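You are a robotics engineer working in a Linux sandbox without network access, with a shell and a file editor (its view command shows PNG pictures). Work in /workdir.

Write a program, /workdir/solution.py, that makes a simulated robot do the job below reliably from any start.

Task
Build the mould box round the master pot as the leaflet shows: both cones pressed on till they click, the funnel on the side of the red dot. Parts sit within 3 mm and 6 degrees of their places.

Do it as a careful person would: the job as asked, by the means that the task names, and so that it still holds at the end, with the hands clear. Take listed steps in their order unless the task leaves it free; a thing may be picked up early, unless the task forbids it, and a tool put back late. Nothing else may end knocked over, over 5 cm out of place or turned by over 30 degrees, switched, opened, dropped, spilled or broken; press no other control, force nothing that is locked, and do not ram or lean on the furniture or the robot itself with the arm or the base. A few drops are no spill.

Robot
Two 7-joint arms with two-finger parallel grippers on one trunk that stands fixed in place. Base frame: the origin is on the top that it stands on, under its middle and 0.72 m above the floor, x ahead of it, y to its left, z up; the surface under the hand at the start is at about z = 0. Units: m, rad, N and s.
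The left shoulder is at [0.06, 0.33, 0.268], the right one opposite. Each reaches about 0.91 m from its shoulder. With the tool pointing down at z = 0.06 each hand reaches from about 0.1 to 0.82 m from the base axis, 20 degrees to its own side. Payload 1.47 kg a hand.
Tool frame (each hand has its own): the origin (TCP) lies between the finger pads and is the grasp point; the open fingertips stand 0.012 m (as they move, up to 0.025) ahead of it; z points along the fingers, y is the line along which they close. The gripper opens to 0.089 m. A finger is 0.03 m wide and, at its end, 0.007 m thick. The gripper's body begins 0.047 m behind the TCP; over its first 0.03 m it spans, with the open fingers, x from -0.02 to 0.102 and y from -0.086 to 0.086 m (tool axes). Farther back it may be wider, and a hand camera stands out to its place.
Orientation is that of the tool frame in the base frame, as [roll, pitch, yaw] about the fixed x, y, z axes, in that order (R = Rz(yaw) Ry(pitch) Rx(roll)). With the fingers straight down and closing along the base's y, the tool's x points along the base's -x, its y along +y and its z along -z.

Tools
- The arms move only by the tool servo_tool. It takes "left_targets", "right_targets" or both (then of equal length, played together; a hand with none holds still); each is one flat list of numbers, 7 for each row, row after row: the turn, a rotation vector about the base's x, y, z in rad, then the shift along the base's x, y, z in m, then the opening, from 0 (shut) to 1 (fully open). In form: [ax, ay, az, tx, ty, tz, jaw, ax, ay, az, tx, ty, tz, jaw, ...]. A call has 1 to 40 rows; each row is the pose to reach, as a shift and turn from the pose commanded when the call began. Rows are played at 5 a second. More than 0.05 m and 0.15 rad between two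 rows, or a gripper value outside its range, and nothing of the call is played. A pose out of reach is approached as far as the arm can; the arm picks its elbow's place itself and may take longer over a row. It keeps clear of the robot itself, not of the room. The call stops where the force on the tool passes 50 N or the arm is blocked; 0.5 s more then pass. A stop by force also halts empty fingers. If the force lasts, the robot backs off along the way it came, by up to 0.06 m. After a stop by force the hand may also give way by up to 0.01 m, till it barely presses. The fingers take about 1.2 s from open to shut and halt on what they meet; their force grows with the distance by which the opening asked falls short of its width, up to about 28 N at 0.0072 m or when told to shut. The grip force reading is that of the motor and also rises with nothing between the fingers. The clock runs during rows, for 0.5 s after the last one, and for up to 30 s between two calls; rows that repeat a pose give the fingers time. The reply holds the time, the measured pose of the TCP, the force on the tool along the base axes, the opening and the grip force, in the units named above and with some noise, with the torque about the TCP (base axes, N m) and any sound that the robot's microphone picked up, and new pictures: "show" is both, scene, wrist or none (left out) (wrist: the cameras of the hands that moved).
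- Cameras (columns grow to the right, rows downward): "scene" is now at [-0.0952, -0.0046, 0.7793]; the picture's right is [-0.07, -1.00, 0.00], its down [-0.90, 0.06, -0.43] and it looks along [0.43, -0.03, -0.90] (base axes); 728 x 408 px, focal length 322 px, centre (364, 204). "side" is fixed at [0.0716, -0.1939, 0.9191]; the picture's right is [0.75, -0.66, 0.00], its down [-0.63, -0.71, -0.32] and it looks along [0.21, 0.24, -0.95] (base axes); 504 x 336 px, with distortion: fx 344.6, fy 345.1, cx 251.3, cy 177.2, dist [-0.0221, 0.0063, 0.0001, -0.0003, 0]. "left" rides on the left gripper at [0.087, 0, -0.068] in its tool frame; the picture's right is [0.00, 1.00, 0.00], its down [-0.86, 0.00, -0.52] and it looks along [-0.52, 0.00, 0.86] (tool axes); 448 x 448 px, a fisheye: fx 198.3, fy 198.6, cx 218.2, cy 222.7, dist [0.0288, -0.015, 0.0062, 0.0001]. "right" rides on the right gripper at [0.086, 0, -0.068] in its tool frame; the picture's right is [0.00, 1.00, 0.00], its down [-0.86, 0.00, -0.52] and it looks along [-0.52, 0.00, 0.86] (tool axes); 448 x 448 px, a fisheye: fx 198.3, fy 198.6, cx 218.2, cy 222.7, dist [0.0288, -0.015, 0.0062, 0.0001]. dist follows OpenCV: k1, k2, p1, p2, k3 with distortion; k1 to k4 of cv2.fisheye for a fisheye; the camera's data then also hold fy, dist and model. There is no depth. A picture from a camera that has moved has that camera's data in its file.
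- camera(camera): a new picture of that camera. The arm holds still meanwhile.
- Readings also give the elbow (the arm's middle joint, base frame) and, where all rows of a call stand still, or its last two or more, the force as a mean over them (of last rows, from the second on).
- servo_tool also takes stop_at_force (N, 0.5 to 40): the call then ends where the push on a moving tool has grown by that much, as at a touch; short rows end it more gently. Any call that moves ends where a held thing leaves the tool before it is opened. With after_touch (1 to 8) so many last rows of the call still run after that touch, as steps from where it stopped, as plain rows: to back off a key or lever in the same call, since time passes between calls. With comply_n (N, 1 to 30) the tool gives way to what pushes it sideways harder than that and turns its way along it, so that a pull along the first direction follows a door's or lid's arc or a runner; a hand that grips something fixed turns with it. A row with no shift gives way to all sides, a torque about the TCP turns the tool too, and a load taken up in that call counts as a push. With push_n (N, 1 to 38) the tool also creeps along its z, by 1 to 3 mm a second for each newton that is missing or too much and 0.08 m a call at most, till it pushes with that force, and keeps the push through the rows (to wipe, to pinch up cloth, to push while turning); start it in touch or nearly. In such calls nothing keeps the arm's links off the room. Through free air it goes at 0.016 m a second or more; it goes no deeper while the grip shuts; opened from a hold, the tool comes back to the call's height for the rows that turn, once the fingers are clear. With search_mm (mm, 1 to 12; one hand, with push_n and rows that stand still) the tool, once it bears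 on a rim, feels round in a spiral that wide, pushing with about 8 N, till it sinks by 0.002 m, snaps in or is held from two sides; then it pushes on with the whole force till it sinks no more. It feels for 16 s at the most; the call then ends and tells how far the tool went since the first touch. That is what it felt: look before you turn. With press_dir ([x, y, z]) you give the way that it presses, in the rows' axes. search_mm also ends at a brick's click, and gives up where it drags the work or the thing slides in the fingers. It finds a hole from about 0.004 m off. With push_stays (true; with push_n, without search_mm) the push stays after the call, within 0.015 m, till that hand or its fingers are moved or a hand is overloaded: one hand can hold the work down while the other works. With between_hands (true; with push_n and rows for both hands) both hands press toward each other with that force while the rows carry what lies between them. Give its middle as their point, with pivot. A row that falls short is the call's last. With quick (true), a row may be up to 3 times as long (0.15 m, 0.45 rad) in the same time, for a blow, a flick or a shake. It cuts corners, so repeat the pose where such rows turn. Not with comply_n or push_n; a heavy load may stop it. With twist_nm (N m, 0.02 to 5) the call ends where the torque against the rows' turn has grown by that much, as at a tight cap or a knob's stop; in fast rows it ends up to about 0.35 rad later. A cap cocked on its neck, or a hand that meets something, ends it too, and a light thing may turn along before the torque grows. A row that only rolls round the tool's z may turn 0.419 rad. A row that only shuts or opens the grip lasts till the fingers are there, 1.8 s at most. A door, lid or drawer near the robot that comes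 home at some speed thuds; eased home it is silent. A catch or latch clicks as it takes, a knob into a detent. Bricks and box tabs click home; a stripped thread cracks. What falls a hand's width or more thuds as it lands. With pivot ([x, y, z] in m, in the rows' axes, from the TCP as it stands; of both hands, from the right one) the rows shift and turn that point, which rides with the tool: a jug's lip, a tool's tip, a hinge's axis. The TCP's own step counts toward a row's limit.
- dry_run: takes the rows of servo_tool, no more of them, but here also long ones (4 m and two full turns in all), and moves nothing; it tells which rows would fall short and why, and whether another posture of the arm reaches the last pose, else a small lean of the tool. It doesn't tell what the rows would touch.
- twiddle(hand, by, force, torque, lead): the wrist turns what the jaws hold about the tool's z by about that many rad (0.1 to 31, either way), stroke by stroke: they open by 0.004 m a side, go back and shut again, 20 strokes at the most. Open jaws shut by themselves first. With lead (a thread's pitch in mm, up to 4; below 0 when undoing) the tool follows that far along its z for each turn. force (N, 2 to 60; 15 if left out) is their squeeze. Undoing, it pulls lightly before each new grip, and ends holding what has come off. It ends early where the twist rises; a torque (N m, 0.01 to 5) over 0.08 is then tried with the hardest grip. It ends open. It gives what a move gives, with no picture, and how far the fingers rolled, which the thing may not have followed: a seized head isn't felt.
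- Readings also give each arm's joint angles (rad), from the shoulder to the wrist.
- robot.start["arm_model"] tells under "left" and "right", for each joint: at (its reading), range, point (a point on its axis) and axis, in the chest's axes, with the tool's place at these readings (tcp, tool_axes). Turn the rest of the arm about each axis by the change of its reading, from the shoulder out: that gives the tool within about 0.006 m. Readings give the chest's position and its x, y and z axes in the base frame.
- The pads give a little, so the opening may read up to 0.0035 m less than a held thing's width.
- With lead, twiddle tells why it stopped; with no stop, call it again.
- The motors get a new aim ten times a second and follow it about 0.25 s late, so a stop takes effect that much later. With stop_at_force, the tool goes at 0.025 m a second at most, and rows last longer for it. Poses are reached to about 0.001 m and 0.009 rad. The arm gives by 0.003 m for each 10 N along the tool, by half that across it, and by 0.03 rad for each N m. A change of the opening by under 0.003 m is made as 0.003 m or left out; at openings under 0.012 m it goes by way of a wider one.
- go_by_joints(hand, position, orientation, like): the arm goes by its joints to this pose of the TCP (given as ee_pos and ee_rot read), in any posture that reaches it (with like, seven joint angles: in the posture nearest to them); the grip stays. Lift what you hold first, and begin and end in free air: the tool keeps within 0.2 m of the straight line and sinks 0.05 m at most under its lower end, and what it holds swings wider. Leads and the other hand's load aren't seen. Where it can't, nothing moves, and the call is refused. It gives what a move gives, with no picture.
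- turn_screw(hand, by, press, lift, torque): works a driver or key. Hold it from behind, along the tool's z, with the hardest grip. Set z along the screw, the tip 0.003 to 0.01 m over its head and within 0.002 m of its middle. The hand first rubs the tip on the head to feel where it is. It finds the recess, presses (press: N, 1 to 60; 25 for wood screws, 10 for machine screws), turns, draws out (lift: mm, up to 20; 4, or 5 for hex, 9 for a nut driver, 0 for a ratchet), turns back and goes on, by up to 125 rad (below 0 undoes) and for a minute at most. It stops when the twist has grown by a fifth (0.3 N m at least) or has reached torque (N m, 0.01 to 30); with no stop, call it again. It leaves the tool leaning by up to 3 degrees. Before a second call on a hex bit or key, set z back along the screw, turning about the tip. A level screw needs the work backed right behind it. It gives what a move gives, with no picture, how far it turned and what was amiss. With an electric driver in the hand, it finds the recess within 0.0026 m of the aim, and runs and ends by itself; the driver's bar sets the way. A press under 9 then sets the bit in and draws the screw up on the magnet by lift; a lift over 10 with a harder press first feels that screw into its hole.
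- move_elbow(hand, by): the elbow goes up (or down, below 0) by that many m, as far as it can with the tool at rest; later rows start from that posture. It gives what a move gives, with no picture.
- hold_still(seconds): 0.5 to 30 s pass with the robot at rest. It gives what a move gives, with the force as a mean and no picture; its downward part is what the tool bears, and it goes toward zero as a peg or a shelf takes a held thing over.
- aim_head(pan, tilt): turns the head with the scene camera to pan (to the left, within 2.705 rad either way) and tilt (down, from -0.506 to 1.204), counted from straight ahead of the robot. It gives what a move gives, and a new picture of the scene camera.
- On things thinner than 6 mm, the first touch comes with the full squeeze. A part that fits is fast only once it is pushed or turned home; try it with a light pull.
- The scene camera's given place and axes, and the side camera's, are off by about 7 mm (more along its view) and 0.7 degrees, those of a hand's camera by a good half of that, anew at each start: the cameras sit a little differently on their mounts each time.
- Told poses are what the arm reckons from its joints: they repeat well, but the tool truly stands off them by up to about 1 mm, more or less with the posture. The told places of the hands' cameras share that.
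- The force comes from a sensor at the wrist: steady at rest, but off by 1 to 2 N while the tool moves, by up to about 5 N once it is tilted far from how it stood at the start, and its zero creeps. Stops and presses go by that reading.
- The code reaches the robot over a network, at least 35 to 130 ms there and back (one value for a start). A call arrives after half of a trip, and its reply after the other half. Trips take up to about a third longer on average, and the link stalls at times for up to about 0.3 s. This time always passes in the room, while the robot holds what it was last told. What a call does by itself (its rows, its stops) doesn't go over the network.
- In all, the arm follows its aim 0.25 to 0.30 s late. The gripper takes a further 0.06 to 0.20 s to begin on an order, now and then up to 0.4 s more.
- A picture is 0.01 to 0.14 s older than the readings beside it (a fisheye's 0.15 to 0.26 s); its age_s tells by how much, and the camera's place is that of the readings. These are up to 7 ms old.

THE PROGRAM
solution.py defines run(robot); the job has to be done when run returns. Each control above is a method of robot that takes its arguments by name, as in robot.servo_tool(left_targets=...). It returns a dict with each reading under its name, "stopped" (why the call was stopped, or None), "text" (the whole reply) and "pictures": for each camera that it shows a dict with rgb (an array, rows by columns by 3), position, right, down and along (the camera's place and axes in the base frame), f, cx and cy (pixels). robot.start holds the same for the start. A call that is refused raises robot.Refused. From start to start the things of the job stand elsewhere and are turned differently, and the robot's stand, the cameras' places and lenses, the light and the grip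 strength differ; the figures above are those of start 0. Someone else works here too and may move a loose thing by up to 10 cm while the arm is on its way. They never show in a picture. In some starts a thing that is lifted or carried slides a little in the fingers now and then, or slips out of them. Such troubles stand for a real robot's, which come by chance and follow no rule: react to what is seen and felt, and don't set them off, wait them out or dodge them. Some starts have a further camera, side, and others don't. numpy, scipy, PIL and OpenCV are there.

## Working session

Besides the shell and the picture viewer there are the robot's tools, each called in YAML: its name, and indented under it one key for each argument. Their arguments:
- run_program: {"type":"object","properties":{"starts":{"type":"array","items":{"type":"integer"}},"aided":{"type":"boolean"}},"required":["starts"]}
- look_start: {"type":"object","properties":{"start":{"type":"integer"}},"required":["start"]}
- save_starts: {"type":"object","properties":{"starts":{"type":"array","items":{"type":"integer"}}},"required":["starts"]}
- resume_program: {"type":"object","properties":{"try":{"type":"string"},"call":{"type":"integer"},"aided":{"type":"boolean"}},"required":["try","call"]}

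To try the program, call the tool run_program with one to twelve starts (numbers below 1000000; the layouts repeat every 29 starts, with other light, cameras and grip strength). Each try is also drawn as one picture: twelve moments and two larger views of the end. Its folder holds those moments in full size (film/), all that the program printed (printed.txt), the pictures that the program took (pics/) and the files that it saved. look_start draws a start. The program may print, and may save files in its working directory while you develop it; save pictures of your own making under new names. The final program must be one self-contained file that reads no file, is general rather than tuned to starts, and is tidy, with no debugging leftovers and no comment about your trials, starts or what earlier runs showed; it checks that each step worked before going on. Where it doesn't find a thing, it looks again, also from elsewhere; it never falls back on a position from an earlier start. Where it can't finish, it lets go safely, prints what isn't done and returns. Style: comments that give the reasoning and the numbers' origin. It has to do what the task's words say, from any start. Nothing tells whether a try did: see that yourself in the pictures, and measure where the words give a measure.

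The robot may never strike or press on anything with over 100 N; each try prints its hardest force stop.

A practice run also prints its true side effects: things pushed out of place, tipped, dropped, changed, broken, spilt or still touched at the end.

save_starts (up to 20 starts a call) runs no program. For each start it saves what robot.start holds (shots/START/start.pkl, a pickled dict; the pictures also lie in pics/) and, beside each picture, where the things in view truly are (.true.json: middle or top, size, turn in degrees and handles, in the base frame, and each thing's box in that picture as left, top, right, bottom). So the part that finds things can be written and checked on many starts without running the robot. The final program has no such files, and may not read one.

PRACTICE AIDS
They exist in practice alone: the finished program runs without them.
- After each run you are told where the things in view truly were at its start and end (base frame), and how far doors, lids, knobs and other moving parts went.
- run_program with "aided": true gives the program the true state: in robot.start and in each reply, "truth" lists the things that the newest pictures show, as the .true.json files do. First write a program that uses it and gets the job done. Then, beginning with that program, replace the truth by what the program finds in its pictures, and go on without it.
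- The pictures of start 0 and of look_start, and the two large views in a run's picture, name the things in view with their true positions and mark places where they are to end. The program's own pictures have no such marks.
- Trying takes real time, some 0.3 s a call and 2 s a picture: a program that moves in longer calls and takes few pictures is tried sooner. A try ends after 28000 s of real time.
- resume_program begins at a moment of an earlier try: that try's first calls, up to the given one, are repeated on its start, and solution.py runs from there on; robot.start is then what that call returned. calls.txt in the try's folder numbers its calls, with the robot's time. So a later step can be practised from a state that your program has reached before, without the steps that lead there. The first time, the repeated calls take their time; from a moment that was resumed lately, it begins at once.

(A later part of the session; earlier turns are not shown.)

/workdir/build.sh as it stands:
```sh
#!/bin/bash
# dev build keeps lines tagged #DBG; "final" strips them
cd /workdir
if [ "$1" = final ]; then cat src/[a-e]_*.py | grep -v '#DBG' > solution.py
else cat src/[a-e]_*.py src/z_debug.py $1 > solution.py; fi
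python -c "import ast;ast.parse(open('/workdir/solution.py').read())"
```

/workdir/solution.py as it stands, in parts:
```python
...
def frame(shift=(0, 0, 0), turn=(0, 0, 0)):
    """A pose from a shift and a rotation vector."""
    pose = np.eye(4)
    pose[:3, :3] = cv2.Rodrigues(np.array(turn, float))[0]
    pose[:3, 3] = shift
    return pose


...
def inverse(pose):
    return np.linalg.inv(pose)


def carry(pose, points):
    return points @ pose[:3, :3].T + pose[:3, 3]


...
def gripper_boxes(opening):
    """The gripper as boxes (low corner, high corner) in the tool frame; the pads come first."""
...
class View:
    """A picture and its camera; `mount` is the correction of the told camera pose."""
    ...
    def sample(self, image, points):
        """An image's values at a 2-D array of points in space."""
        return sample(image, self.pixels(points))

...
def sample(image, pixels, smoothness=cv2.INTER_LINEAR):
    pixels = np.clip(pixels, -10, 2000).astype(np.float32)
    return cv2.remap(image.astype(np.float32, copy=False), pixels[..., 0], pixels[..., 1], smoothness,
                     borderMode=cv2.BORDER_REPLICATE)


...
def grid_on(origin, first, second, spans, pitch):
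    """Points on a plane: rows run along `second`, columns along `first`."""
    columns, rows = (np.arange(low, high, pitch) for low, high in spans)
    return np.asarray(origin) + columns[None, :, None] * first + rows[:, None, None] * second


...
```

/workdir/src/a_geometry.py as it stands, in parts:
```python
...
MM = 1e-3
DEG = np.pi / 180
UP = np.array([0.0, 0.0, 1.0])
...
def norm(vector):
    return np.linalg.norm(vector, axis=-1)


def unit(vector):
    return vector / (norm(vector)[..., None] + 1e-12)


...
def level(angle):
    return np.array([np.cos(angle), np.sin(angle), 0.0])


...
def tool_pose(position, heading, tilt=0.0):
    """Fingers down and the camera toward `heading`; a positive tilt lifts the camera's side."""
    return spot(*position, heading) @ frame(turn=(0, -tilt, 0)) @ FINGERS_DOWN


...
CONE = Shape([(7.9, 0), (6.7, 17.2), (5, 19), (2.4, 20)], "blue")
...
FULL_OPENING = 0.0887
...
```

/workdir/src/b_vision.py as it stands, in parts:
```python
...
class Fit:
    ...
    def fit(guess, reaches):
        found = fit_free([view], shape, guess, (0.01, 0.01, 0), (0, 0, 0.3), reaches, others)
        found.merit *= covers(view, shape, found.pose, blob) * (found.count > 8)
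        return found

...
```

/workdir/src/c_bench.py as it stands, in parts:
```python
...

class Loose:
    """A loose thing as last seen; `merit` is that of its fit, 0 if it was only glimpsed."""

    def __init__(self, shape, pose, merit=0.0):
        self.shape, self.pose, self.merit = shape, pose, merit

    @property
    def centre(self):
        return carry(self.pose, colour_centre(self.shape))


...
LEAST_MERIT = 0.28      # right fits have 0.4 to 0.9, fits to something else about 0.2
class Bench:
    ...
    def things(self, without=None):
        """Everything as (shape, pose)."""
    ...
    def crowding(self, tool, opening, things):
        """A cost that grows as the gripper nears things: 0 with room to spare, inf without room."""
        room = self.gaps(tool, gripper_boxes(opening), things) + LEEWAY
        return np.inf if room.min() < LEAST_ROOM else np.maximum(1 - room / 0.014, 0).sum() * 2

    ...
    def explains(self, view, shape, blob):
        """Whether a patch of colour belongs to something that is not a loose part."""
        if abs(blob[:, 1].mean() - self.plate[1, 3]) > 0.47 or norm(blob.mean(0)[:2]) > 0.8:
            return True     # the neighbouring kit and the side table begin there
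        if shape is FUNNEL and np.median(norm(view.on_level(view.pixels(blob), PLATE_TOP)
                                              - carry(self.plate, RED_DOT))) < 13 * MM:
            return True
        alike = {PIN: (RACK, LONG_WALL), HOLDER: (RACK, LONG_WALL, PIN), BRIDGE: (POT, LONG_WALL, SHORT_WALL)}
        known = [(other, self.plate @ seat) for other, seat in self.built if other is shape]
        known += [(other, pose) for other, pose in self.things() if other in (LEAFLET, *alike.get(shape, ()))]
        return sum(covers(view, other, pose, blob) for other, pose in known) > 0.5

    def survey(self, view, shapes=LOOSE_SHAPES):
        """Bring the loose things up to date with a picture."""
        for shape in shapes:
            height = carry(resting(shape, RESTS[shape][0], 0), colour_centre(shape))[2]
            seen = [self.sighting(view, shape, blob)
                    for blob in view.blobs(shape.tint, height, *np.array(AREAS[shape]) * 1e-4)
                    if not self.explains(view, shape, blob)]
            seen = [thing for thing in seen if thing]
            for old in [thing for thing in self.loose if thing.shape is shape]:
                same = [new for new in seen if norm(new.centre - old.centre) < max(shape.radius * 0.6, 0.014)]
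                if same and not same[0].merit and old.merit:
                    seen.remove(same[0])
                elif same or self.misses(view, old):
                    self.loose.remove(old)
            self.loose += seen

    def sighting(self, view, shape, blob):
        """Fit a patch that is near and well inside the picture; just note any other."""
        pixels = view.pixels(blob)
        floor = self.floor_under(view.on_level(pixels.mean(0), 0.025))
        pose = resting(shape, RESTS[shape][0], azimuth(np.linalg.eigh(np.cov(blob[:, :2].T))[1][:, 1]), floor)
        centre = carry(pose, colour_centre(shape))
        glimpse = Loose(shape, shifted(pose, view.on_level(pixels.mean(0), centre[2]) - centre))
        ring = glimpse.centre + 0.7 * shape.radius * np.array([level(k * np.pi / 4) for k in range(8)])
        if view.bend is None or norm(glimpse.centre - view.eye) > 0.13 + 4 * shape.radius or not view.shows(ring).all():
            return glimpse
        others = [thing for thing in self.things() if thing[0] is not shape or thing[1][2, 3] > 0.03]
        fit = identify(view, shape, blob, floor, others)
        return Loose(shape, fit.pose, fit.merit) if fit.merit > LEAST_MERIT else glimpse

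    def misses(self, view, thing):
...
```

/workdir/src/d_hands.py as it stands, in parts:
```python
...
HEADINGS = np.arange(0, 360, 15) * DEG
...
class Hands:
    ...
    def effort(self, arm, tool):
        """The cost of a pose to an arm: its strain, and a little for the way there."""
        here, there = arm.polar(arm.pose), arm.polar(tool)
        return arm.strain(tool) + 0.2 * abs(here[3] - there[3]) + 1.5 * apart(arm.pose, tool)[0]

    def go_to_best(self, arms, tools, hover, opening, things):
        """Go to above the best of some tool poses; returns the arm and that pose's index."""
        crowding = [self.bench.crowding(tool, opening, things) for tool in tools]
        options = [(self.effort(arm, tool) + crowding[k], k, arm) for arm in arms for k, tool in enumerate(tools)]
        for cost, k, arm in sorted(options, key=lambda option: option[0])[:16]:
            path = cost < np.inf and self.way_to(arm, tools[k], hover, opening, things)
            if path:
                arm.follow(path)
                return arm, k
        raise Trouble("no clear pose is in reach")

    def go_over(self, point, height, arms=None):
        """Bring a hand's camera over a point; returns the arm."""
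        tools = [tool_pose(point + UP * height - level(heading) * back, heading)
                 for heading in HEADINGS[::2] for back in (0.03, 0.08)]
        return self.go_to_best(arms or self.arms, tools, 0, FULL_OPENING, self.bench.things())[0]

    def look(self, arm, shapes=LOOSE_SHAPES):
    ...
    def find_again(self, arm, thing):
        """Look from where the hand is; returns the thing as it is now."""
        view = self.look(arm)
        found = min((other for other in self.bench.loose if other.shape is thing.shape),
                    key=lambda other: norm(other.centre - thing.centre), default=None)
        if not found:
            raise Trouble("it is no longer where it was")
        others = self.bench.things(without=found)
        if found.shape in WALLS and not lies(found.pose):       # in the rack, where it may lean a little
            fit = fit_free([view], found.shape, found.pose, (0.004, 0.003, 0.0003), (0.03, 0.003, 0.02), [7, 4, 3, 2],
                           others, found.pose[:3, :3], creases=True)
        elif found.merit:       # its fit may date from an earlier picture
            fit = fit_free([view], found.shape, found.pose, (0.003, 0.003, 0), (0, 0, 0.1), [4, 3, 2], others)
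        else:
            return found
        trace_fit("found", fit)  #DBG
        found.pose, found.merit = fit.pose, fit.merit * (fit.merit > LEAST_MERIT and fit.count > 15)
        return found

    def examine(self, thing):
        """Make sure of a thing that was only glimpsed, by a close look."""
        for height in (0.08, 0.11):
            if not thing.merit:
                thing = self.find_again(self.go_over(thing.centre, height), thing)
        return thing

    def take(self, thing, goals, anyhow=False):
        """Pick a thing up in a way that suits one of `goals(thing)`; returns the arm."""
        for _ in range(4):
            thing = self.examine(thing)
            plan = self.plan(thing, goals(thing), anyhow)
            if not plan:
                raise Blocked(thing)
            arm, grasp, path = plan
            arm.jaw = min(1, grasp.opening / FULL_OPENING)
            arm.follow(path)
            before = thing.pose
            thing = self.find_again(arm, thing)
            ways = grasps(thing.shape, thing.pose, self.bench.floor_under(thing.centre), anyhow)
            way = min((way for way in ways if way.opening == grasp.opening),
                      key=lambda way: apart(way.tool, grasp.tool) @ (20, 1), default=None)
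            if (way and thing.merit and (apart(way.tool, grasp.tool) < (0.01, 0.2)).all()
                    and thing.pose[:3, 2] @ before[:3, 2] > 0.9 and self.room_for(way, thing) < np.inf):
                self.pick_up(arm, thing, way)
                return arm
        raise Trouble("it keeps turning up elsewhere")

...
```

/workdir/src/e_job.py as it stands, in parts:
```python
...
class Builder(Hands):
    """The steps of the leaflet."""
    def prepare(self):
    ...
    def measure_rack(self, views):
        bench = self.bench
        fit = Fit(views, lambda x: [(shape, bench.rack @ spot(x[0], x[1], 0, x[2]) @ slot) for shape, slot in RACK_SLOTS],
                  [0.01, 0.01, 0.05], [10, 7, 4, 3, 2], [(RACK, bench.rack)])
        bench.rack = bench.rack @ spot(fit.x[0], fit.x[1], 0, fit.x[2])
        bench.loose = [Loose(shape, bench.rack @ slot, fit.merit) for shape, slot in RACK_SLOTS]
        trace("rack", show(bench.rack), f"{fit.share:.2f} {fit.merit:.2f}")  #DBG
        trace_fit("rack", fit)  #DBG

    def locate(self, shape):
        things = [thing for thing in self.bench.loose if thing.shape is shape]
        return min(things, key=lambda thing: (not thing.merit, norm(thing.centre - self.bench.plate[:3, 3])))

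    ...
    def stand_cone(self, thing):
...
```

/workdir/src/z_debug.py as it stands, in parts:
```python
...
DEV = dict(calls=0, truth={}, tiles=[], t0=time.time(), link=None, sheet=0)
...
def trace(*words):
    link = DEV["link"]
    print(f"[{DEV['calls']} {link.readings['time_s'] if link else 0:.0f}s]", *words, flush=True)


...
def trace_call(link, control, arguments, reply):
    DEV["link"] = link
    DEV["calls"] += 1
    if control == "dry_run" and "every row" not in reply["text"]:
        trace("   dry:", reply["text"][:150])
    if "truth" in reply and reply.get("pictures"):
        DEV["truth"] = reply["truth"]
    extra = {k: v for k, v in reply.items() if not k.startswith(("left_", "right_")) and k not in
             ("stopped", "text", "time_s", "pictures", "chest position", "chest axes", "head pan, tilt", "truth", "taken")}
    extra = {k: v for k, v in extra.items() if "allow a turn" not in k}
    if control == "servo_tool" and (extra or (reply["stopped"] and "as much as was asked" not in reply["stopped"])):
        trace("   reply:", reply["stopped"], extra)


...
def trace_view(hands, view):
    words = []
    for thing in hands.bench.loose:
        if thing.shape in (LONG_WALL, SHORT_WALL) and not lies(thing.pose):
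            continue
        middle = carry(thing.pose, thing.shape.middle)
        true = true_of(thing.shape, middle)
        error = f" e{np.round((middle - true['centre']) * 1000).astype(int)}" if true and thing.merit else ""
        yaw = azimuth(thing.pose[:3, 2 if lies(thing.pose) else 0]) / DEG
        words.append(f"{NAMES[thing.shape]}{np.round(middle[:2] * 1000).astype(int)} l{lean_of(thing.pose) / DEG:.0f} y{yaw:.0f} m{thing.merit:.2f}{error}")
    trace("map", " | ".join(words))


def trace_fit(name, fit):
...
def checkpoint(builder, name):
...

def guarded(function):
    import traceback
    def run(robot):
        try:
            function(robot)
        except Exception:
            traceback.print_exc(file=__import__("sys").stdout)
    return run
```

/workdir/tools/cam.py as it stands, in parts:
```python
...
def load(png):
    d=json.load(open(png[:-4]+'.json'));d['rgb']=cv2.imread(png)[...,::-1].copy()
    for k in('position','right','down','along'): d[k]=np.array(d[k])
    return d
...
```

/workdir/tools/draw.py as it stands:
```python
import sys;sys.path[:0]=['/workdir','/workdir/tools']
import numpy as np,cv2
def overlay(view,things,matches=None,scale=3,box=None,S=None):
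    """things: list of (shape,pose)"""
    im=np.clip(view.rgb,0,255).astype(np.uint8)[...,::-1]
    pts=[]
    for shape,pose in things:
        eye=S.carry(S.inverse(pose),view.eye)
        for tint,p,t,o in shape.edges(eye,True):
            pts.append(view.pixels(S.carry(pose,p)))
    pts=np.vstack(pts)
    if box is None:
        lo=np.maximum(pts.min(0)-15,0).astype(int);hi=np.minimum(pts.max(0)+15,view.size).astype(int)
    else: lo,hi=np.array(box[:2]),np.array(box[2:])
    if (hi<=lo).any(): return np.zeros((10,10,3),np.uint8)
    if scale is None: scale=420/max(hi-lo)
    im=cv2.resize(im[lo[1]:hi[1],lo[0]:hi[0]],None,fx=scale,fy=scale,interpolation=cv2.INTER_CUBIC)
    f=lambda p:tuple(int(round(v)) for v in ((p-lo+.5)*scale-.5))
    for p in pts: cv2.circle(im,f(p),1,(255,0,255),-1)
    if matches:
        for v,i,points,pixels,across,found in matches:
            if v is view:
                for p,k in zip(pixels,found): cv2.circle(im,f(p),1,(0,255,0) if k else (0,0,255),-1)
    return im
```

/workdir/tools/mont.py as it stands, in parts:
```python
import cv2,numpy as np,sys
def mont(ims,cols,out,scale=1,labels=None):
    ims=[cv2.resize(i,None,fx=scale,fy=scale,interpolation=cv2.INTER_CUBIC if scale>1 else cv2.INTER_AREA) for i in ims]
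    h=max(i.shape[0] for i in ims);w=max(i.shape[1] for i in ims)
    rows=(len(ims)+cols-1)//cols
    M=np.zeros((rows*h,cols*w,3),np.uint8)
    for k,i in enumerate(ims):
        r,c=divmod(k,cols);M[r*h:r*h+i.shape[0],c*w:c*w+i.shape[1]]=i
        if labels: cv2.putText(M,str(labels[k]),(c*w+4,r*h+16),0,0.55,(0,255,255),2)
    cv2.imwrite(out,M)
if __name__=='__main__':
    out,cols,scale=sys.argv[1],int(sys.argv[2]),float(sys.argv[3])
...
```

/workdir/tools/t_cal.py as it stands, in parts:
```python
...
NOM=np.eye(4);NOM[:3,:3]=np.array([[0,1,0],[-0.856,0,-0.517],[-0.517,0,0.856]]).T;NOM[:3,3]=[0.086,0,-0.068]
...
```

resume_program:
  try: "008_start0"
  call: 37
  aided: true

```text
start 0: the program ran to its end; ended at 150 s after 66 calls; force stops 0; side effects: none; picture: runs/010_start0/film.png
truly, at the start (base frame, m): master pot middle [0.454, -0.089, 0.024], turned 87.0 degrees; long wall middle [0.257, 0.215, 0.046], turned -90.0 degrees; short wall middle [0.367, 0.215, 0.046], turned -90.0 degrees; long wall middle [0.312, 0.215, 0.046], turned -90.0 degrees; short wall middle [0.422, 0.215, 0.046], turned -90.0 degrees; pouring bridge middle [0.138, -0.078, 0.012], turned 133.0 degrees; weight pin middle [0.281, -0.202, 0.01], turned 63.0 degrees; small funnel middle [0.253, -0.311, 0.021], turned -108.0 degrees; register cone middle [0.308, -0.133, 0.007], turned 166.0 degrees; register cone middle [0.39, -0.146, 0.007], turned 33.0 degrees; mould box leaflet middle [0.635, -0.001, 0.128], turned -91.0 degrees
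truly, at the end (base frame, m): master pot middle [0.454, -0.089, 0.024], turned 87.0 degrees; long wall middle [0.257, 0.215, 0.046], turned -90.0 degrees; short wall middle [0.367, 0.215, 0.046], turned -90.0 degrees; long wall middle [0.312, 0.215, 0.046], turned -90.0 degrees; short wall middle [0.422, 0.215, 0.046], turned -90.0 degrees; pouring bridge middle [0.138, -0.078, 0.012], turned 133.0 degrees; weight pin middle [0.343, -0.197, 0.01], turned 83.0 degrees; small funnel middle [0.253, -0.311, 0.021], turned -108.0 degrees; register cone middle [0.308, -0.133, 0.007], turned 166.0 degrees; register cone middle [0.39, -0.146, 0.007], turned 33.0 degrees; mould box leaflet middle [0.635, -0.001, 0.128], turned -91.0 degrees; sliding pin middle [0.327, -0.515, 0.016], turned -83.0 degrees; sliding pin middle [0.267, -0.515, 0.016], turned -91.0 degrees; votive lid middle [0.34, 0.82, 0.015], turned -70.0 degrees; votive mould middle [0.417, -0.54, 0.025], turned 90.0 degrees; votive candle middle [0.34, 0.92, 0.027], turned 90.0 degrees
e[ 2 -5  0] | CONE[ 311 -135] l0 y13 m0.81 e[ 3 -2  3] | HOLDER[ 313 -272] l0 y0 m0.70
[79 127s]    fit found: x [-0.1  0.  -0.  -0.  -0.  12.5] share 1.00 merit 0.75 n 35
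[81 127s] plan right cost 2.0 pick [ 311 -135   31] h135 t0 open 31 place [343  -1  58] h138 t9 asked 2
[84 136s] map HOLDER[-94 266] l0 y-176 m0.00 | BRIDGE[139 -92] l180 y134 m0.44 e[  1 -14   0] | HOLDER[-197   60] l0 y-147 m0.00 | CONE[ 391 -149] l95 y33 m0.84 e[ 1 -3  0] | PIN[ 344 -199] l90 y-8 m0.54 e[ 1 -2  0] | HOLDER[-85 136] l0 y176 m0.00 | FUNNEL[ 255 -316] l0 y8 m0.90 e[ 2 -5  0] | HOLDER[ 313 -272] l0 y0 m0.70 | POT[457 -91] l0 y19 m0.81 e[ 3 -2  0] | CONE[ 310 -136] l95 y169 m0.58 e[ 2 -3  0]
[84 136s]    fit found: x [ 0.   0.  -0.  -0.  -0.   0.9] share 0.81 merit 0.58 n 37
[86 136s] plan right cost 3.5 pick [ 299 -133   27] h169 t-5 open 31 place [345 -15  56] h120 t66 asked 2
[89 141s] map HOLDER[-94 266] l0 y-176 m0.00 | BRIDGE[139 -92] l180 y134 m0.44 e[  1 -14   0] | HOLDER[-197   60] l0 y-147 m0.00 | CONE[ 391 -149] l95 y33 m0.84 e[ 1 -3  0] | PIN[ 344 -199] l90 y-8 m0.54 e[ 1 -2  0] | HOLDER[-85 136] l0 y176 m0.00 | POT[457 -91] l0 y19 m0.81 e[ 3 -2  0] | FUNNEL[ 255 -316] l0 y8 m0.89 e[ 2 -5  0] | CONE[ 311 -136] l0 y10 m0.79 e[ 3 -3  3] | HOLDER[ 313 -272] l0 y-180 m0.72
[89 141s]    fit found: x [ 0.  -0.2 -0.   0.  -0.  13. ] share 0.89 merit 0.74 n 35
[91 141s] plan right cost 2.0 pick [ 311 -136   31] h135 t0 open 31 place [343  -1  58] h140 t9 asked 2
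[94 150s] map HOLDER[-94 266] l0 y-176 m0.00 | BRIDGE[139 -92] l180 y134 m0.44 e[  1 -14   0] | HOLDER[-197   60] l0 y-147 m0.00 | CONE[ 391 -149] l95 y33 m0.84 e[ 1 -3  0] | PIN[ 344 -199] l90 y-8 m0.54 e[ 1 -2  0] | HOLDER[-85 136] l0 y176 m0.00 | FUNNEL[ 255 -316] l0 y8 m0.89 e[ 2 -5  0] | HOLDER[ 313 -272] l0 y-180 m0.72 | POT[457 -90] l0 y18 m0.86 e[ 3 -1  0] | CONE[ 310 -136] l95 y166 m0.61 e[ 2 -3  0]
[94 150s]    fit found: x [-0.  -0.  -0.  -0.  -0.  -0.5] share 0.78 merit 0.61 n 37
Traceback (most recent call last):
  File "solution.py", line 1499, in run
    function(robot)
    ~~~~~~~~^^^^^^^
  File "solution.py", line 1517, in run
    c = b.stand_cone(b.locate(CONE))
  File "solution.py", line 1381, in stand_cone
    arm = self.fetch(thing, goals)
  File "solution.py", line 1284, in fetch
    return self.take(thing, goals)
           ~~~~~~~~~^^^^^^^^^^^^^^
  File "solution.py", line 1223, in take
    raise Trouble("it keeps turning up elsewhere")
<run_path>.Trouble: it keeps turning up elsewhere
```

```bash
cd /workdir && cat $(ls -d runs/* | tail -1)/printed.txt | cut -c1-420
```

```text
[34 75s]    reply: stopped in row 9 (right hand): the force on the tool changed by as much as was asked; the commanded pose now lies on the row's line, as far along as the tool got {'stopped in row 9 (right hand)': "the force on the tool changed by as much as was asked; the commanded pose now lies on the row's line, as far along as the tool got"}
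[34 75s] tilt 0 True 0.22034059214646323 [0.5 0.1 0.3] 0.0156
[41 82s]    reply: stopped in row 9 (right hand): the force on the tool changed by as much as was asked; the commanded pose now lies on the row's line, as far along as the tool got {'stopped in row 9 (right hand)': "the force on the tool changed by as much as was asked; the commanded pose now lies on the row's line, as far along as the tool got"}
[41 82s] tilt -5 True 0.20256114265577996 [ 0.4 -0.4  0.5] 0.0156
[48 90s]    reply: stopped in row 8 (right hand): the force on the tool changed by as much as was asked; the commanded pose now lies on the row's line, as far along as the tool got {'stopped in row 8 (right hand)': "the force on the tool changed by as much as was asked; the commanded pose now lies on the row's line, as far along as the tool got"}
[48 90s] tilt -15 True 0.252923829412631 [ 0.5 -0.2  0.5] 0.0156
[55 98s]    reply: stopped in row 9 (right hand): the force on the tool changed by as much as was asked; the commanded pose now lies on the row's line, as far along as the tool got {'stopped in row 9 (right hand)': "the force on the tool changed by as much as was asked; the commanded pose now lies on the row's line, as far along as the tool got"}
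[55 98s] tilt 10 True 0.33280897385004615 [0.3 0.  1. ] 0.0153
[62 107s]    reply: stopped in row 9 (right hand): the force on the tool changed by as much as was asked; the commanded pose now lies on the row's line, as far along as the tool got {'stopped in row 9 (right hand)': "the force on the tool changed by as much as was asked; the commanded pose now lies on the row's line, as far along as the tool got"}
[62 107s] tilt 25 True 0.1323818909745554 [0.3 0.2 1. ] 0.0156
[69 114s]    reply: stopped in row 9 (right hand): the force on the tool changed by as much as was asked; the commanded pose now lies on the row's line, as far along as the tool got {'stopped in row 9 (right hand)': "the force on the tool changed by as much as was asked; the commanded pose now lies on the row's line, as far along as the tool got"}
[69 114s] tilt 45 True -0.14148599577555251 [0.7 0.3 0.9] 0.0153
[74 119s] map HOLDER[-94 266] l0 y-176 m0.00 | BRIDGE[139 -92] l180 y134 m0.44 e[  1 -14   0] | POT[456 -91] l0 y21 m0.84 e[ 2 -2  0] | HOLDER[-197   60] l0 y-147 m0.00 | FUNNEL[ 251 -319] l0 y61 m0.00 | CONE[ 391 -149] l95 y33 m0.84 e[ 1 -3  0] | CONE[ 309 -135] l95 y166 m0.78 e[ 1 -2  0] | PIN[ 344 -199] l90 y-8 m0.54 e[ 1 -2  0] | HOLDER[ 314 -272] l0 y0 m0.61 | HOLDER[-85 136] l0 y176 m0.00
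[74 119s]    fit found: x [ 0.   0.  -0.   0.   0.  -0.4] share 0.94 merit 0.78 n 35
[76 119s] plan right cost 4.0 pick [ 297 -132   27] h166 t-5 open 31 place [345 -15  56] h120 t66 asked 2
[79 127s] map HOLDER[-94 266] l0 y-176 m0.00 | BRIDGE[139 -92] l180 y134 m0.44 e[  1 -14   0] | POT[456 -91] l0 y21 m0.84 e[ 2 -2  0] | HOLDER[-197   60] l0 y-147 m0.00 | CONE[ 391 -149] l95 y33 m0.84 e[ 1 -3  0] | PIN[ 344 -199] l90 y-8 m0.54 e[ 1 -2  0] | HOLDER[-85 136] l0 y176 m0.00 | FUNNEL[ 255 -316] l0 y8 m0.90 e[ 2 -5  0] | CONE[ 311 -135] l0 y13 m0.81 e[ 3 -2  3] | HOLDER[ 313 -272] l0 y0 m0.70
[79 127s]    fit found: x [-0.1  0.  -0.  -0.  -0.  12.5] share 1.00 merit 0.75 n 35
[81 127s] plan right cost 2.0 pick [ 311 -135   31] h135 t0 open 31 place [343  -1  58] h138 t9 asked 2
[84 136s] map HOLDER[-94 266] l0 y-176 m0.00 | BRIDGE[139 -92] l180 y134 m0.44 e[  1 -14   0] | HOLDER[-197   60] l0 y-147 m0.00 | CONE[ 391 -149] l95 y33 m0.84 e[ 1 -3  0] | PIN[ 344 -199] l90 y-8 m0.54 e[ 1 -2  0] | HOLDER[-85 136] l0 y176 m0.00 | FUNNEL[ 255 -316] l0 y8 m0.90 e[ 2 -5  0] | HOLDER[ 313 -272] l0 y0 m0.70 | POT[457 -91] l0 y19 m0.81 e[ 3 -2  0] | CONE[ 310 -136] l95 y169 m0.58 e[ 2 -3  0]
[84 136s]    fit found: x [ 0.   0.  -0.  -0.  -0.   0.9] share 0.81 merit 0.58 n 37
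[86 136s] plan right cost 3.5 pick [ 299 -133   27] h169 t-5 open 31 place [345 -15  56] h120 t66 asked 2
[89 141s] map HOLDER[-94 266] l0 y-176 m0.00 | BRIDGE[139 -92] l180 y134 m0.44 e[  1 -14   0] | HOLDER[-197   60] l0 y-147 m0.00 | CONE[ 391 -149] l95 y33 m0.84 e[ 1 -3  0] | PIN[ 344 -199] l90 y-8 m0.54 e[ 1 -2  0] | HOLDER[-85 136] l0 y176 m0.00 | POT[457 -91] l0 y19 m0.81 e[ 3 -2  0] | FUNNEL[ 255 -316] l0 y8 m0.89 e[ 2 -5  0] | CONE[ 311 -136] l0 y10 m0.79 e[ 3 -3  3] | HOLDER[ 313 -272] l0 y-180 m0.72
[89 141s]    fit found: x [ 0.  -0.2 -0.   0.  -0.  13. ] share 0.89 merit 0.74 n 35
[91 141s] plan right cost 2.0 pick [ 311 -136   31] h135 t0 open 31 place [343  -1  58] h140 t9 asked 2
[94 150s] map HOLDER[-94 266] l0 y-176 m0.00 | BRIDGE[139 -92] l180 y134 m0.44 e[  1 -14   0] | HOLDER[-197   60] l0 y-147 m0.00 | CONE[ 391 -149] l95 y33 m0.84 e[ 1 -3  0] | PIN[ 344 -199] l90 y-8 m0.54 e[ 1 -2  0] | HOLDER[-85 136] l0 y176 m0.00 | FUNNEL[ 255 -316] l0 y8 m0.89 e[ 2 -5  0] | HOLDER[ 313 -272] l0 y-180 m0.72 | POT[457 -90] l0 y18 m0.86 e[ 3 -1  0] | CONE[ 310 -136] l95 y166 m0.61 e[ 2 -3  0]
[94 150s]    fit found: x [-0.  -0.  -0.  -0.  -0.  -0.5] share 0.78 merit 0.61 n 37
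Traceback (most recent call last):
  File "solution.py", line 1499, in run
    function(robot)
    ~~~~~~~~^^^^^^^
  File "solution.py", line 1517, in run
    c = b.stand_cone(b.locate(CONE))
  File "solution.py", line 1381, in stand_cone
    arm = self.fetch(thing, goals)
  File "solution.py", line 1284, in fetch
    return self.take(thing, goals)
           ~~~~~~~~~^^^^^^^^^^^^^^
  File "solution.py", line 1223, in take
    raise Trouble("it keeps turning up elsewhere")
<run_path>.Trouble: it keeps turning up elsewhere
```

```bash
cd /workdir && python - <<'EOF'
s=open('src/c_bench.py').read()
a=s.index("class Loose:");b=s.index("    @property")
s=s[:a]+'''# How well a loose thing is known: as a patch of colour, by a fit, or by a fit from above.
# From the side, a lying cone can have the outline of a standing one.
GLIMPSED, FITTED, SURE = range(3)


class Loose:
    """A loose thing as last seen."""

    def __init__(self, shape, pose, grade=GLIMPSED):
        self.shape, self.pose, self.grade = shape, pose, grade

'''+s[b:]
s=s.replace('''                if same and not same[0].merit and old.merit:
''','''                if same and same[0].grade < old.grade and (
                        same[0].grade == GLIMPSED or norm(same[0].centre - old.centre) < 6 * MM):
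''')
s=s.replace('''        return Loose(shape, fit.pose, fit.merit) if fit.merit > LEAST_MERIT else glimpse
''','''        if fit.merit < LEAST_MERIT:
            return glimpse
        steep = unit(view.eye - glimpse.centre)[2] > np.cos(22 * DEG)
        if steep: trace_fit("sure", fit)  #DBG
        return Loose(shape, fit.pose, SURE if steep else FITTED)
''')
s=s.replace('''        if abs(blob[:, 1].mean() - self.plate[1, 3]) > 0.47 or norm(blob.mean(0)[:2]) > 0.8:
            return True     # the neighbouring kit and the side table begin there
''','''        x, y, _ = blob.mean(0)
        if abs(y - self.plate[1, 3]) > 0.47 or not -0.03 < x < 0.75:
            return True     # the floor, the neighbouring kit and the side table begin there
''')
s=s.replace('''            seen = [thing for thing in seen if thing]
''','')
open('src/c_bench.py','w').write(s)
s=open('src/d_hands.py').read()
s=s.replace("        elif found.merit:       #","        elif found.grade == SURE:       #")
s=s.replace('''        found.pose, found.merit = fit.pose, fit.merit * (fit.merit > LEAST_MERIT and fit.count > 15)
''','''        if fit.merit > LEAST_MERIT and fit.count > 15:
            found.pose, found.grade = fit.pose, SURE
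        else:
            found.grade = GLIMPSED
''')
s=s.replace('''        for height in (0.08, 0.11):
            if not thing.merit:''','''        for height in (0.06, 0.09):
            if thing.grade < SURE:''')
s=s.replace("if (way and thing.merit and","if (way and thing.grade == SURE and")
s=s.replace('''        tools = [tool_pose(point + UP * height - level(heading) * back, heading)
                 for heading in HEADINGS[::2] for back in (0.03, 0.08)]
        return self.go_to_best(arms or self.arms, tools, 0, FULL_OPENING, self.bench.things())[0]
''','''        tools = [tool_pose(point + UP * (height + more) - level(heading) * back, heading)
                 for heading in HEADINGS[::2] for more, back in ((0, 0.065), (0.04, 0.065))]
        return self.go_to_best(arms or self.arms, tools, 0, FULL_OPENING, self.bench.things(), [0, 2] * 12)[0]
''')
s=s.replace('''    def go_to_best(self, arms, tools, hover, opening, things):''','''    def go_to_best(self, arms, tools, hover, opening, things, costs=0):''')
s=s.replace('''        crowding = [self.bench.crowding(tool, opening, things) for tool in tools]
        options = [(self.effort(arm, tool) + crowding[k], k, arm)''','''        costs = np.add(costs, [self.bench.crowding(tool, opening, things) for tool in tools])
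        options = [(self.effort(arm, tool) + costs[k], k, arm)''')
open('src/d_hands.py','w').write(s)
s=open('src/e_job.py').read()
s=s.replace("Loose(shape, bench.rack @ slot, fit.merit)","Loose(shape, bench.rack @ slot, SURE)").replace("(not thing.merit, norm","(thing.grade == GLIMPSED, norm")
open('src/e_job.py','w').write(s)
s=open('src/z_debug.py').read()
s=s.replace("if true and thing.merit else","if true and thing.grade else").replace("m{thing.merit:.2f}","g{thing.grade}")
s=s.replace('''    trace("map", " | ".join(words))''','''    trace("map", " | ".join(w for w in words if w not in DEV.get("words", ())), "; all:", "".join(sorted(w[0] for w in words)))
    DEV["words"] = words''')
s=s.replace('if "allow a turn" not in k}','if "allow a turn" not in k and "stopped in row" not in k}')
s=s.replace("def guarded(function):","def guarded(function):").replace("traceback.print_exc(file=__import__(\"sys\").stdout)","print(''.join(traceback.format_exc().splitlines(True)[-7:]))")
open('src/z_debug.py','w').write(s)
EOF
cat > tools/last.sh <<'EOF'
#!/bin/bash
# print the log of the newest run(s)
cd /workdir; d=$(ls -d runs/* | tail -1); echo $d; cut -c1-${1:-260} $d/printed.txt | tail -n ${2:-200}
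EOF
chmod +x tools/last.sh
cat > exp/e1.py <<'EOF'
@guarded
def run(robot):
    b = Builder(robot)
    b.prepare()
    checkpoint(b, "prepared")
    c = b.stand_cone(b.locate(CONE))
    checkpoint(b, "stood")
EOF
./build.sh exp/e1.py
```

```text
(no output)
```

run_program:
  starts: [0]
  aided: true

```text
start 0: the program ran to its end; ended at 107 s after 65 calls; force stops 0; side effects: none; picture: runs/011_start0/film.png
truly, at the start (base frame, m): master pot middle [0.454, -0.089, 0.024], turned 87.0 degrees; long wall middle [0.257, 0.215, 0.046], turned -90.0 degrees; short wall middle [0.367, 0.215, 0.046], turned -90.0 degrees; long wall middle [0.312, 0.215, 0.046], turned -90.0 degrees; short wall middle [0.422, 0.215, 0.046], turned -90.0 degrees; pouring bridge middle [0.138, -0.078, 0.012], turned 133.0 degrees; weight pin middle [0.281, -0.202, 0.01], turned 63.0 degrees; small funnel middle [0.253, -0.311, 0.021], turned -108.0 degrees; register cone middle [0.308, -0.133, 0.007], turned 166.0 degrees; register cone middle [0.39, -0.146, 0.007], turned 33.0 degrees; mould box leaflet middle [0.635, -0.001, 0.128], turned -91.0 degrees
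truly, at the end (base frame, m): master pot middle [0.454, -0.089, 0.024], turned 87.0 degrees; long wall middle [0.257, 0.215, 0.046], turned -90.0 degrees; short wall middle [0.367, 0.215, 0.046], turned -90.0 degrees; long wall middle [0.312, 0.215, 0.046], turned -90.0 degrees; short wall middle [0.422, 0.215, 0.046], turned -90.0 degrees; pouring bridge middle [0.138, -0.078, 0.012], turned 133.0 degrees; weight pin middle [0.281, -0.202, 0.01], turned 63.0 degrees; small funnel middle [0.253, -0.311, 0.021], turned -108.0 degrees; register cone middle [0.339, -0.007, 0.037], turned -59.0 degrees; register cone middle [0.39, -0.146, 0.007], turned 33.0 degrees; mould box leaflet middle [0.635, -0.001, 0.128], turned -91.0 degrees; votive lid middle [0.34, 0.82, 0.015], turned -70.0 degrees; votive candle middle [0.34, 0.92, 0.027], turned 90.0 degrees
[9 20s] scene [342.   0.   0.] yaw-90.0 lean0.0 [347.7 211.8   0. ] yaw-91.1 lean0.0 [557.1   2.    0. ] yaw-2.5 lean0.0
[21 38s] calibrated left [337.4  -0.9   0. ] yaw-90.1 lean0.0 [ 0.9  3.4 -2.3  0.1 -4.6 -2.5 -1.3 -2.6 -1.7] 1.00 0.85
[21 38s]    fit cal: x [ 0.9  3.4 -2.3  0.1 -4.6 -2.5 -1.3 -2.6 -1.7] share 1.00 merit 0.85 n 756
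[37 67s] calibrated right [338.  -2.   0.] yaw-89.9 lean0.0 [-6.  -0.   1.9 -2.2 -5.6 -9.7 -9.9  4.1  1.9] 1.00 0.88
[37 67s]    fit cal: x [-6.  -0.   1.9 -2.2 -5.6 -9.7 -9.9  4.1  1.9] share 1.00 merit 0.88 n 756
[37 67s] rack [340.3 214.5   0. ] yaw-89.9 lean0.0 0.83 0.56
[37 67s]    fit rack: x [-4.7 -3.4 21.3] share 0.83 merit 0.56 n 721
[37 67s]    fit sure: x [  0.1  -0.1  -0.   -0.   -0.  194.2] share 0.98 merit 0.78 n 92
[37 67s] map HOLDER[ 311 -273] l0 y-0 g1 | BRIDGE[139 -81] l0 y133 g1 e[ 1 -3  0] | POT[456 -91] l0 y20 g1 e[ 2 -2  0] | FUNNEL[ 253 -321] l0 y74 g0 | CONE[ 390 -150] l95 y-136 g0 | CONE[ 310 -136] l95 y178 g0 | PIN[ 300 -231] l90 y87 g0 ; all: BCCFHPP
[37 67s] CHECKPOINT prepared real 41s
[41 73s]    fit sure: x [ 0.  -0.  -0.   0.  -0.  -3.5] share 0.97 merit 0.74 n 36
[41 73s]    fit sure: x [ 0.1  0.  -0.   0.   0.  -5.1] share 0.89 merit 0.73 n 35
[41 73s] map FUNNEL[ 255 -303] l0 y-138 g0 | CONE[ 391 -149] l95 y33 g2 e[ 1 -3  0] | CONE[ 309 -135] l95 y167 g2 e[ 1 -2  0] | PIN[ 282 -204] l90 y-28 g1 e[ 1 -2  0] ; all: BCCFHPP
[41 73s]    fit found: x [ 0.  -0.  -0.   0.   0.   0.4] share 0.89 merit 0.73 n 35
[43 73s] plan right cost 4.3 pick [ 298 -133   27] h167 t-5 open 31 place [346 -15  56] h120 t66 asked 2
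[47 83s] map FUNNEL[ 255 -315] l0 y8 g1 e[ 2 -4  0] | PIN[ 282 -204] l90 y-29 g1 e[ 1 -2  0] | HOLDER[ 313 -272] l0 y-180 g1 ; all: BCCFHPP
[47 83s]    fit found: x [ 1.   0.3 -0.   0.   0.  10.9] share 1.00 merit 0.59 n 35
[54 93s] gripped 15.6 of 15; off [-0.2  0.2 -0.6] F [ 0.7 -0.1  0.4]
[59 99s]    fit held: x [ 0.1  1.5  0.1 -0.  -2.9  1.1] share 0.86 merit 0.68 n 22
[59 99s]    fit plate: x [ 1.  -0.1  0.9 -3.6 -2.2  0.8] share 1.00 merit 0.91 n 135
[60 102s] put down True [-0.1  0.2 -1.4]
[65 107s] map BRIDGE[140 -80] l0 y133 g1 e[ 2 -2  0] | CONE[341  -8] l95 y122 g0 ; all: BCCFHPP
[65 107s] CHECKPOINT stood real 69s
```

```bash
cd /workdir && tools/last.sh
```

```text
runs/011_start0
[9 20s] scene [342.   0.   0.] yaw-90.0 lean0.0 [347.7 211.8   0. ] yaw-91.1 lean0.0 [557.1   2.    0. ] yaw-2.5 lean0.0
[21 38s] calibrated left [337.4  -0.9   0. ] yaw-90.1 lean0.0 [ 0.9  3.4 -2.3  0.1 -4.6 -2.5 -1.3 -2.6 -1.7] 1.00 0.85
[21 38s]    fit cal: x [ 0.9  3.4 -2.3  0.1 -4.6 -2.5 -1.3 -2.6 -1.7] share 1.00 merit 0.85 n 756
[37 67s] calibrated right [338.  -2.   0.] yaw-89.9 lean0.0 [-6.  -0.   1.9 -2.2 -5.6 -9.7 -9.9  4.1  1.9] 1.00 0.88
[37 67s]    fit cal: x [-6.  -0.   1.9 -2.2 -5.6 -9.7 -9.9  4.1  1.9] share 1.00 merit 0.88 n 756
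[37 67s] rack [340.3 214.5   0. ] yaw-89.9 lean0.0 0.83 0.56
[37 67s]    fit rack: x [-4.7 -3.4 21.3] share 0.83 merit 0.56 n 721
[37 67s]    fit sure: x [  0.1  -0.1  -0.   -0.   -0.  194.2] share 0.98 merit 0.78 n 92
[37 67s] map HOLDER[ 311 -273] l0 y-0 g1 | BRIDGE[139 -81] l0 y133 g1 e[ 1 -3  0] | POT[456 -91] l0 y20 g1 e[ 2 -2  0] | FUNNEL[ 253 -321] l0 y74 g0 | CONE[ 390 -150] l95 y-136 g0 | CONE[ 310 -136] l95 y178 g0 | PIN[ 300 -231] l90 y87 g0 ; all: BCCFHPP
[37 67s] CHECKPOINT prepared real 41s
[41 73s]    fit sure: x [ 0.  -0.  -0.   0.  -0.  -3.5] share 0.97 merit 0.74 n 36
[41 73s]    fit sure: x [ 0.1  0.  -0.   0.   0.  -5.1] share 0.89 merit 0.73 n 35
[41 73s] map FUNNEL[ 255 -303] l0 y-138 g0 | CONE[ 391 -149] l95 y33 g2 e[ 1 -3  0] | CONE[ 309 -135] l95 y167 g2 e[ 1 -2  0] | PIN[ 282 -204] l90 y-28 g1 e[ 1 -2  0] ; all: BCCFHPP
[41 73s]    fit found: x [ 0.  -0.  -0.   0.   0.   0.4] share 0.89 merit 0.73 n 35
[43 73s] plan right cost 4.3 pick [ 298 -133   27] h167 t-5 open 31 place [346 -15  56] h120 t66 asked 2
[47 83s] map FUNNEL[ 255 -315] l0 y8 g1 e[ 2 -4  0] | PIN[ 282 -204] l90 y-29 g1 e[ 1 -2  0] | HOLDER[ 313 -272] l0 y-180 g1 ; all: BCCFHPP
[47 83s]    fit found: x [ 1.   0.3 -0.   0.   0.  10.9] share 1.00 merit 0.59 n 35
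[54 93s] gripped 15.6 of 15; off [-0.2  0.2 -0.6] F [ 0.7 -0.1  0.4]
[59 99s]    fit held: x [ 0.1  1.5  0.1 -0.  -2.9  1.1] share 0.86 merit 0.68 n 22
[59 99s]    fit plate: x [ 1.  -0.1  0.9 -3.6 -2.2  0.8] share 1.00 merit 0.91 n 135
[60 102s] put down True [-0.1  0.2 -1.4]
[65 107s] map BRIDGE[140 -80] l0 y133 g1 e[ 2 -2  0] | CONE[341  -8] l95 y122 g0 ; all: BCCFHPP
[65 107s] CHECKPOINT stood real 69s
```

```bash
cd /workdir && d=runs/011_start0; python tools/mont.py view/a.png 4 1 $(ls $d/fit_*.jpg | tail -n 6) $(ls $d/pics/*right.png | tail -n 2)
```

```text
(no output)
```

View /workdir/view/a.png

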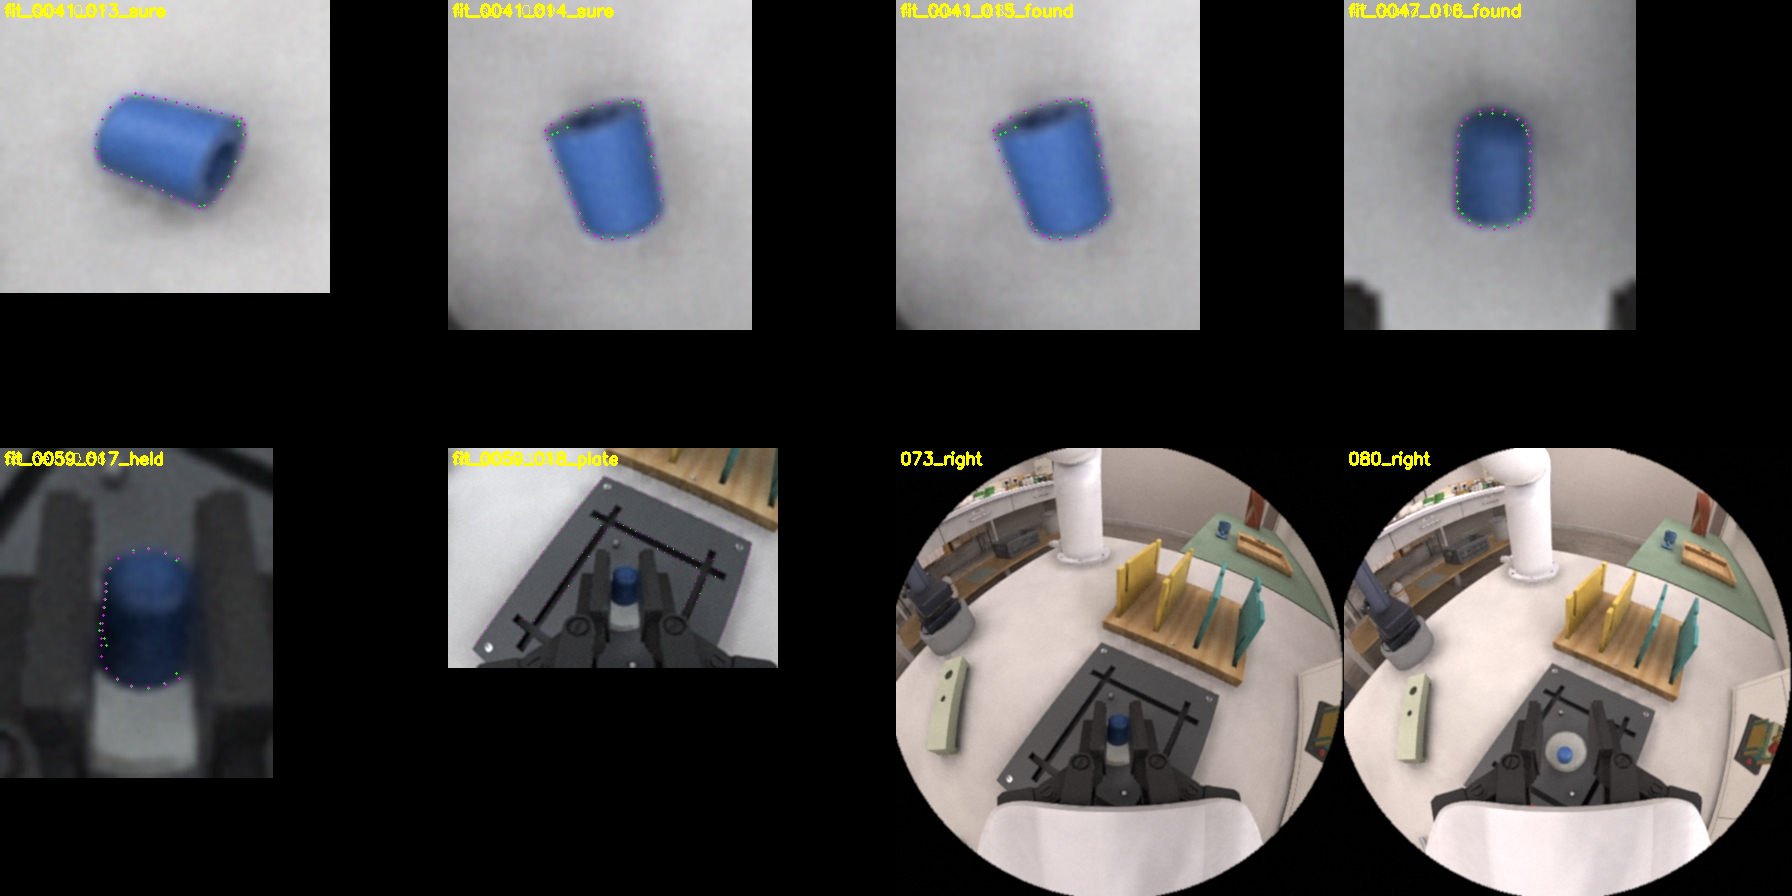

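```bash
cd /workdir && cat > tools/t_finger.py <<'EOF'
import sys,glob;sys.path[:0]=['/workdir','/workdir/tools']
from solution import *
from cam import load
from t_cal import NOM
from mont import mont
mount=frame(np.array([-2.2,-5.6,-9.7])*MM,np.array([-9.9,4.1,1.9])*MM)
ims=[]
for f,op in (('runs/011_start0/pics/073_right.png',.0156),('runs/011_start0/pics/080_right.png',.0316)):
    v=View(load(f),mount);v.tool=v.told@inverse(NOM)
    G=grid_on((0.015,0,0),np.array([0,1.,0]),np.array([0,0,-1.]),((-0.04,0.04),(-0.035,0.035)),0.0001)
    im=np.clip(np.dstack([v.sample(v.rgb[...,c],carry(v.tool,G)) for c in (2,1,0)])**.6*12,0,255).astype(np.uint8)
    for y in range(-40,40,5):
        for z in range(-30,35,5): cv2.circle(im,(int((y+40)*10),int((z+35)*10)),2 if y==0 or z==0 else 1,(0,255,255),-1)
    for lo,hi in gripper_boxes(op)[:4]:
        cv2.rectangle(im,(int((lo[1]+.04)*10000),int((-lo[2]+.035)*10000)),(int((hi[1]+.04)*10000),int((-hi[2]+.035)*10000)),(255,0,255),1)
    ims.append(im)
mont(ims,2,'view/a.png')
EOF
python tools/t_finger.py; cat runs/011_start0/pics/073_right.json
```

```text
{"position": [0.3595, -0.0382, 0.1829], "right": [0.8651, 0.5015, -0.0004], "down": [0.4128, -0.7125, -0.5673], "along": [-0.2848, 0.4906, -0.8235], "f": 198.3, "cx": 218.2, "cy": 222.7, "fy": 198.6, "dist": [0.0288, -0.015, 0.0062, 0.0001], "model": "fisheye", "age_s": 0.217}
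```

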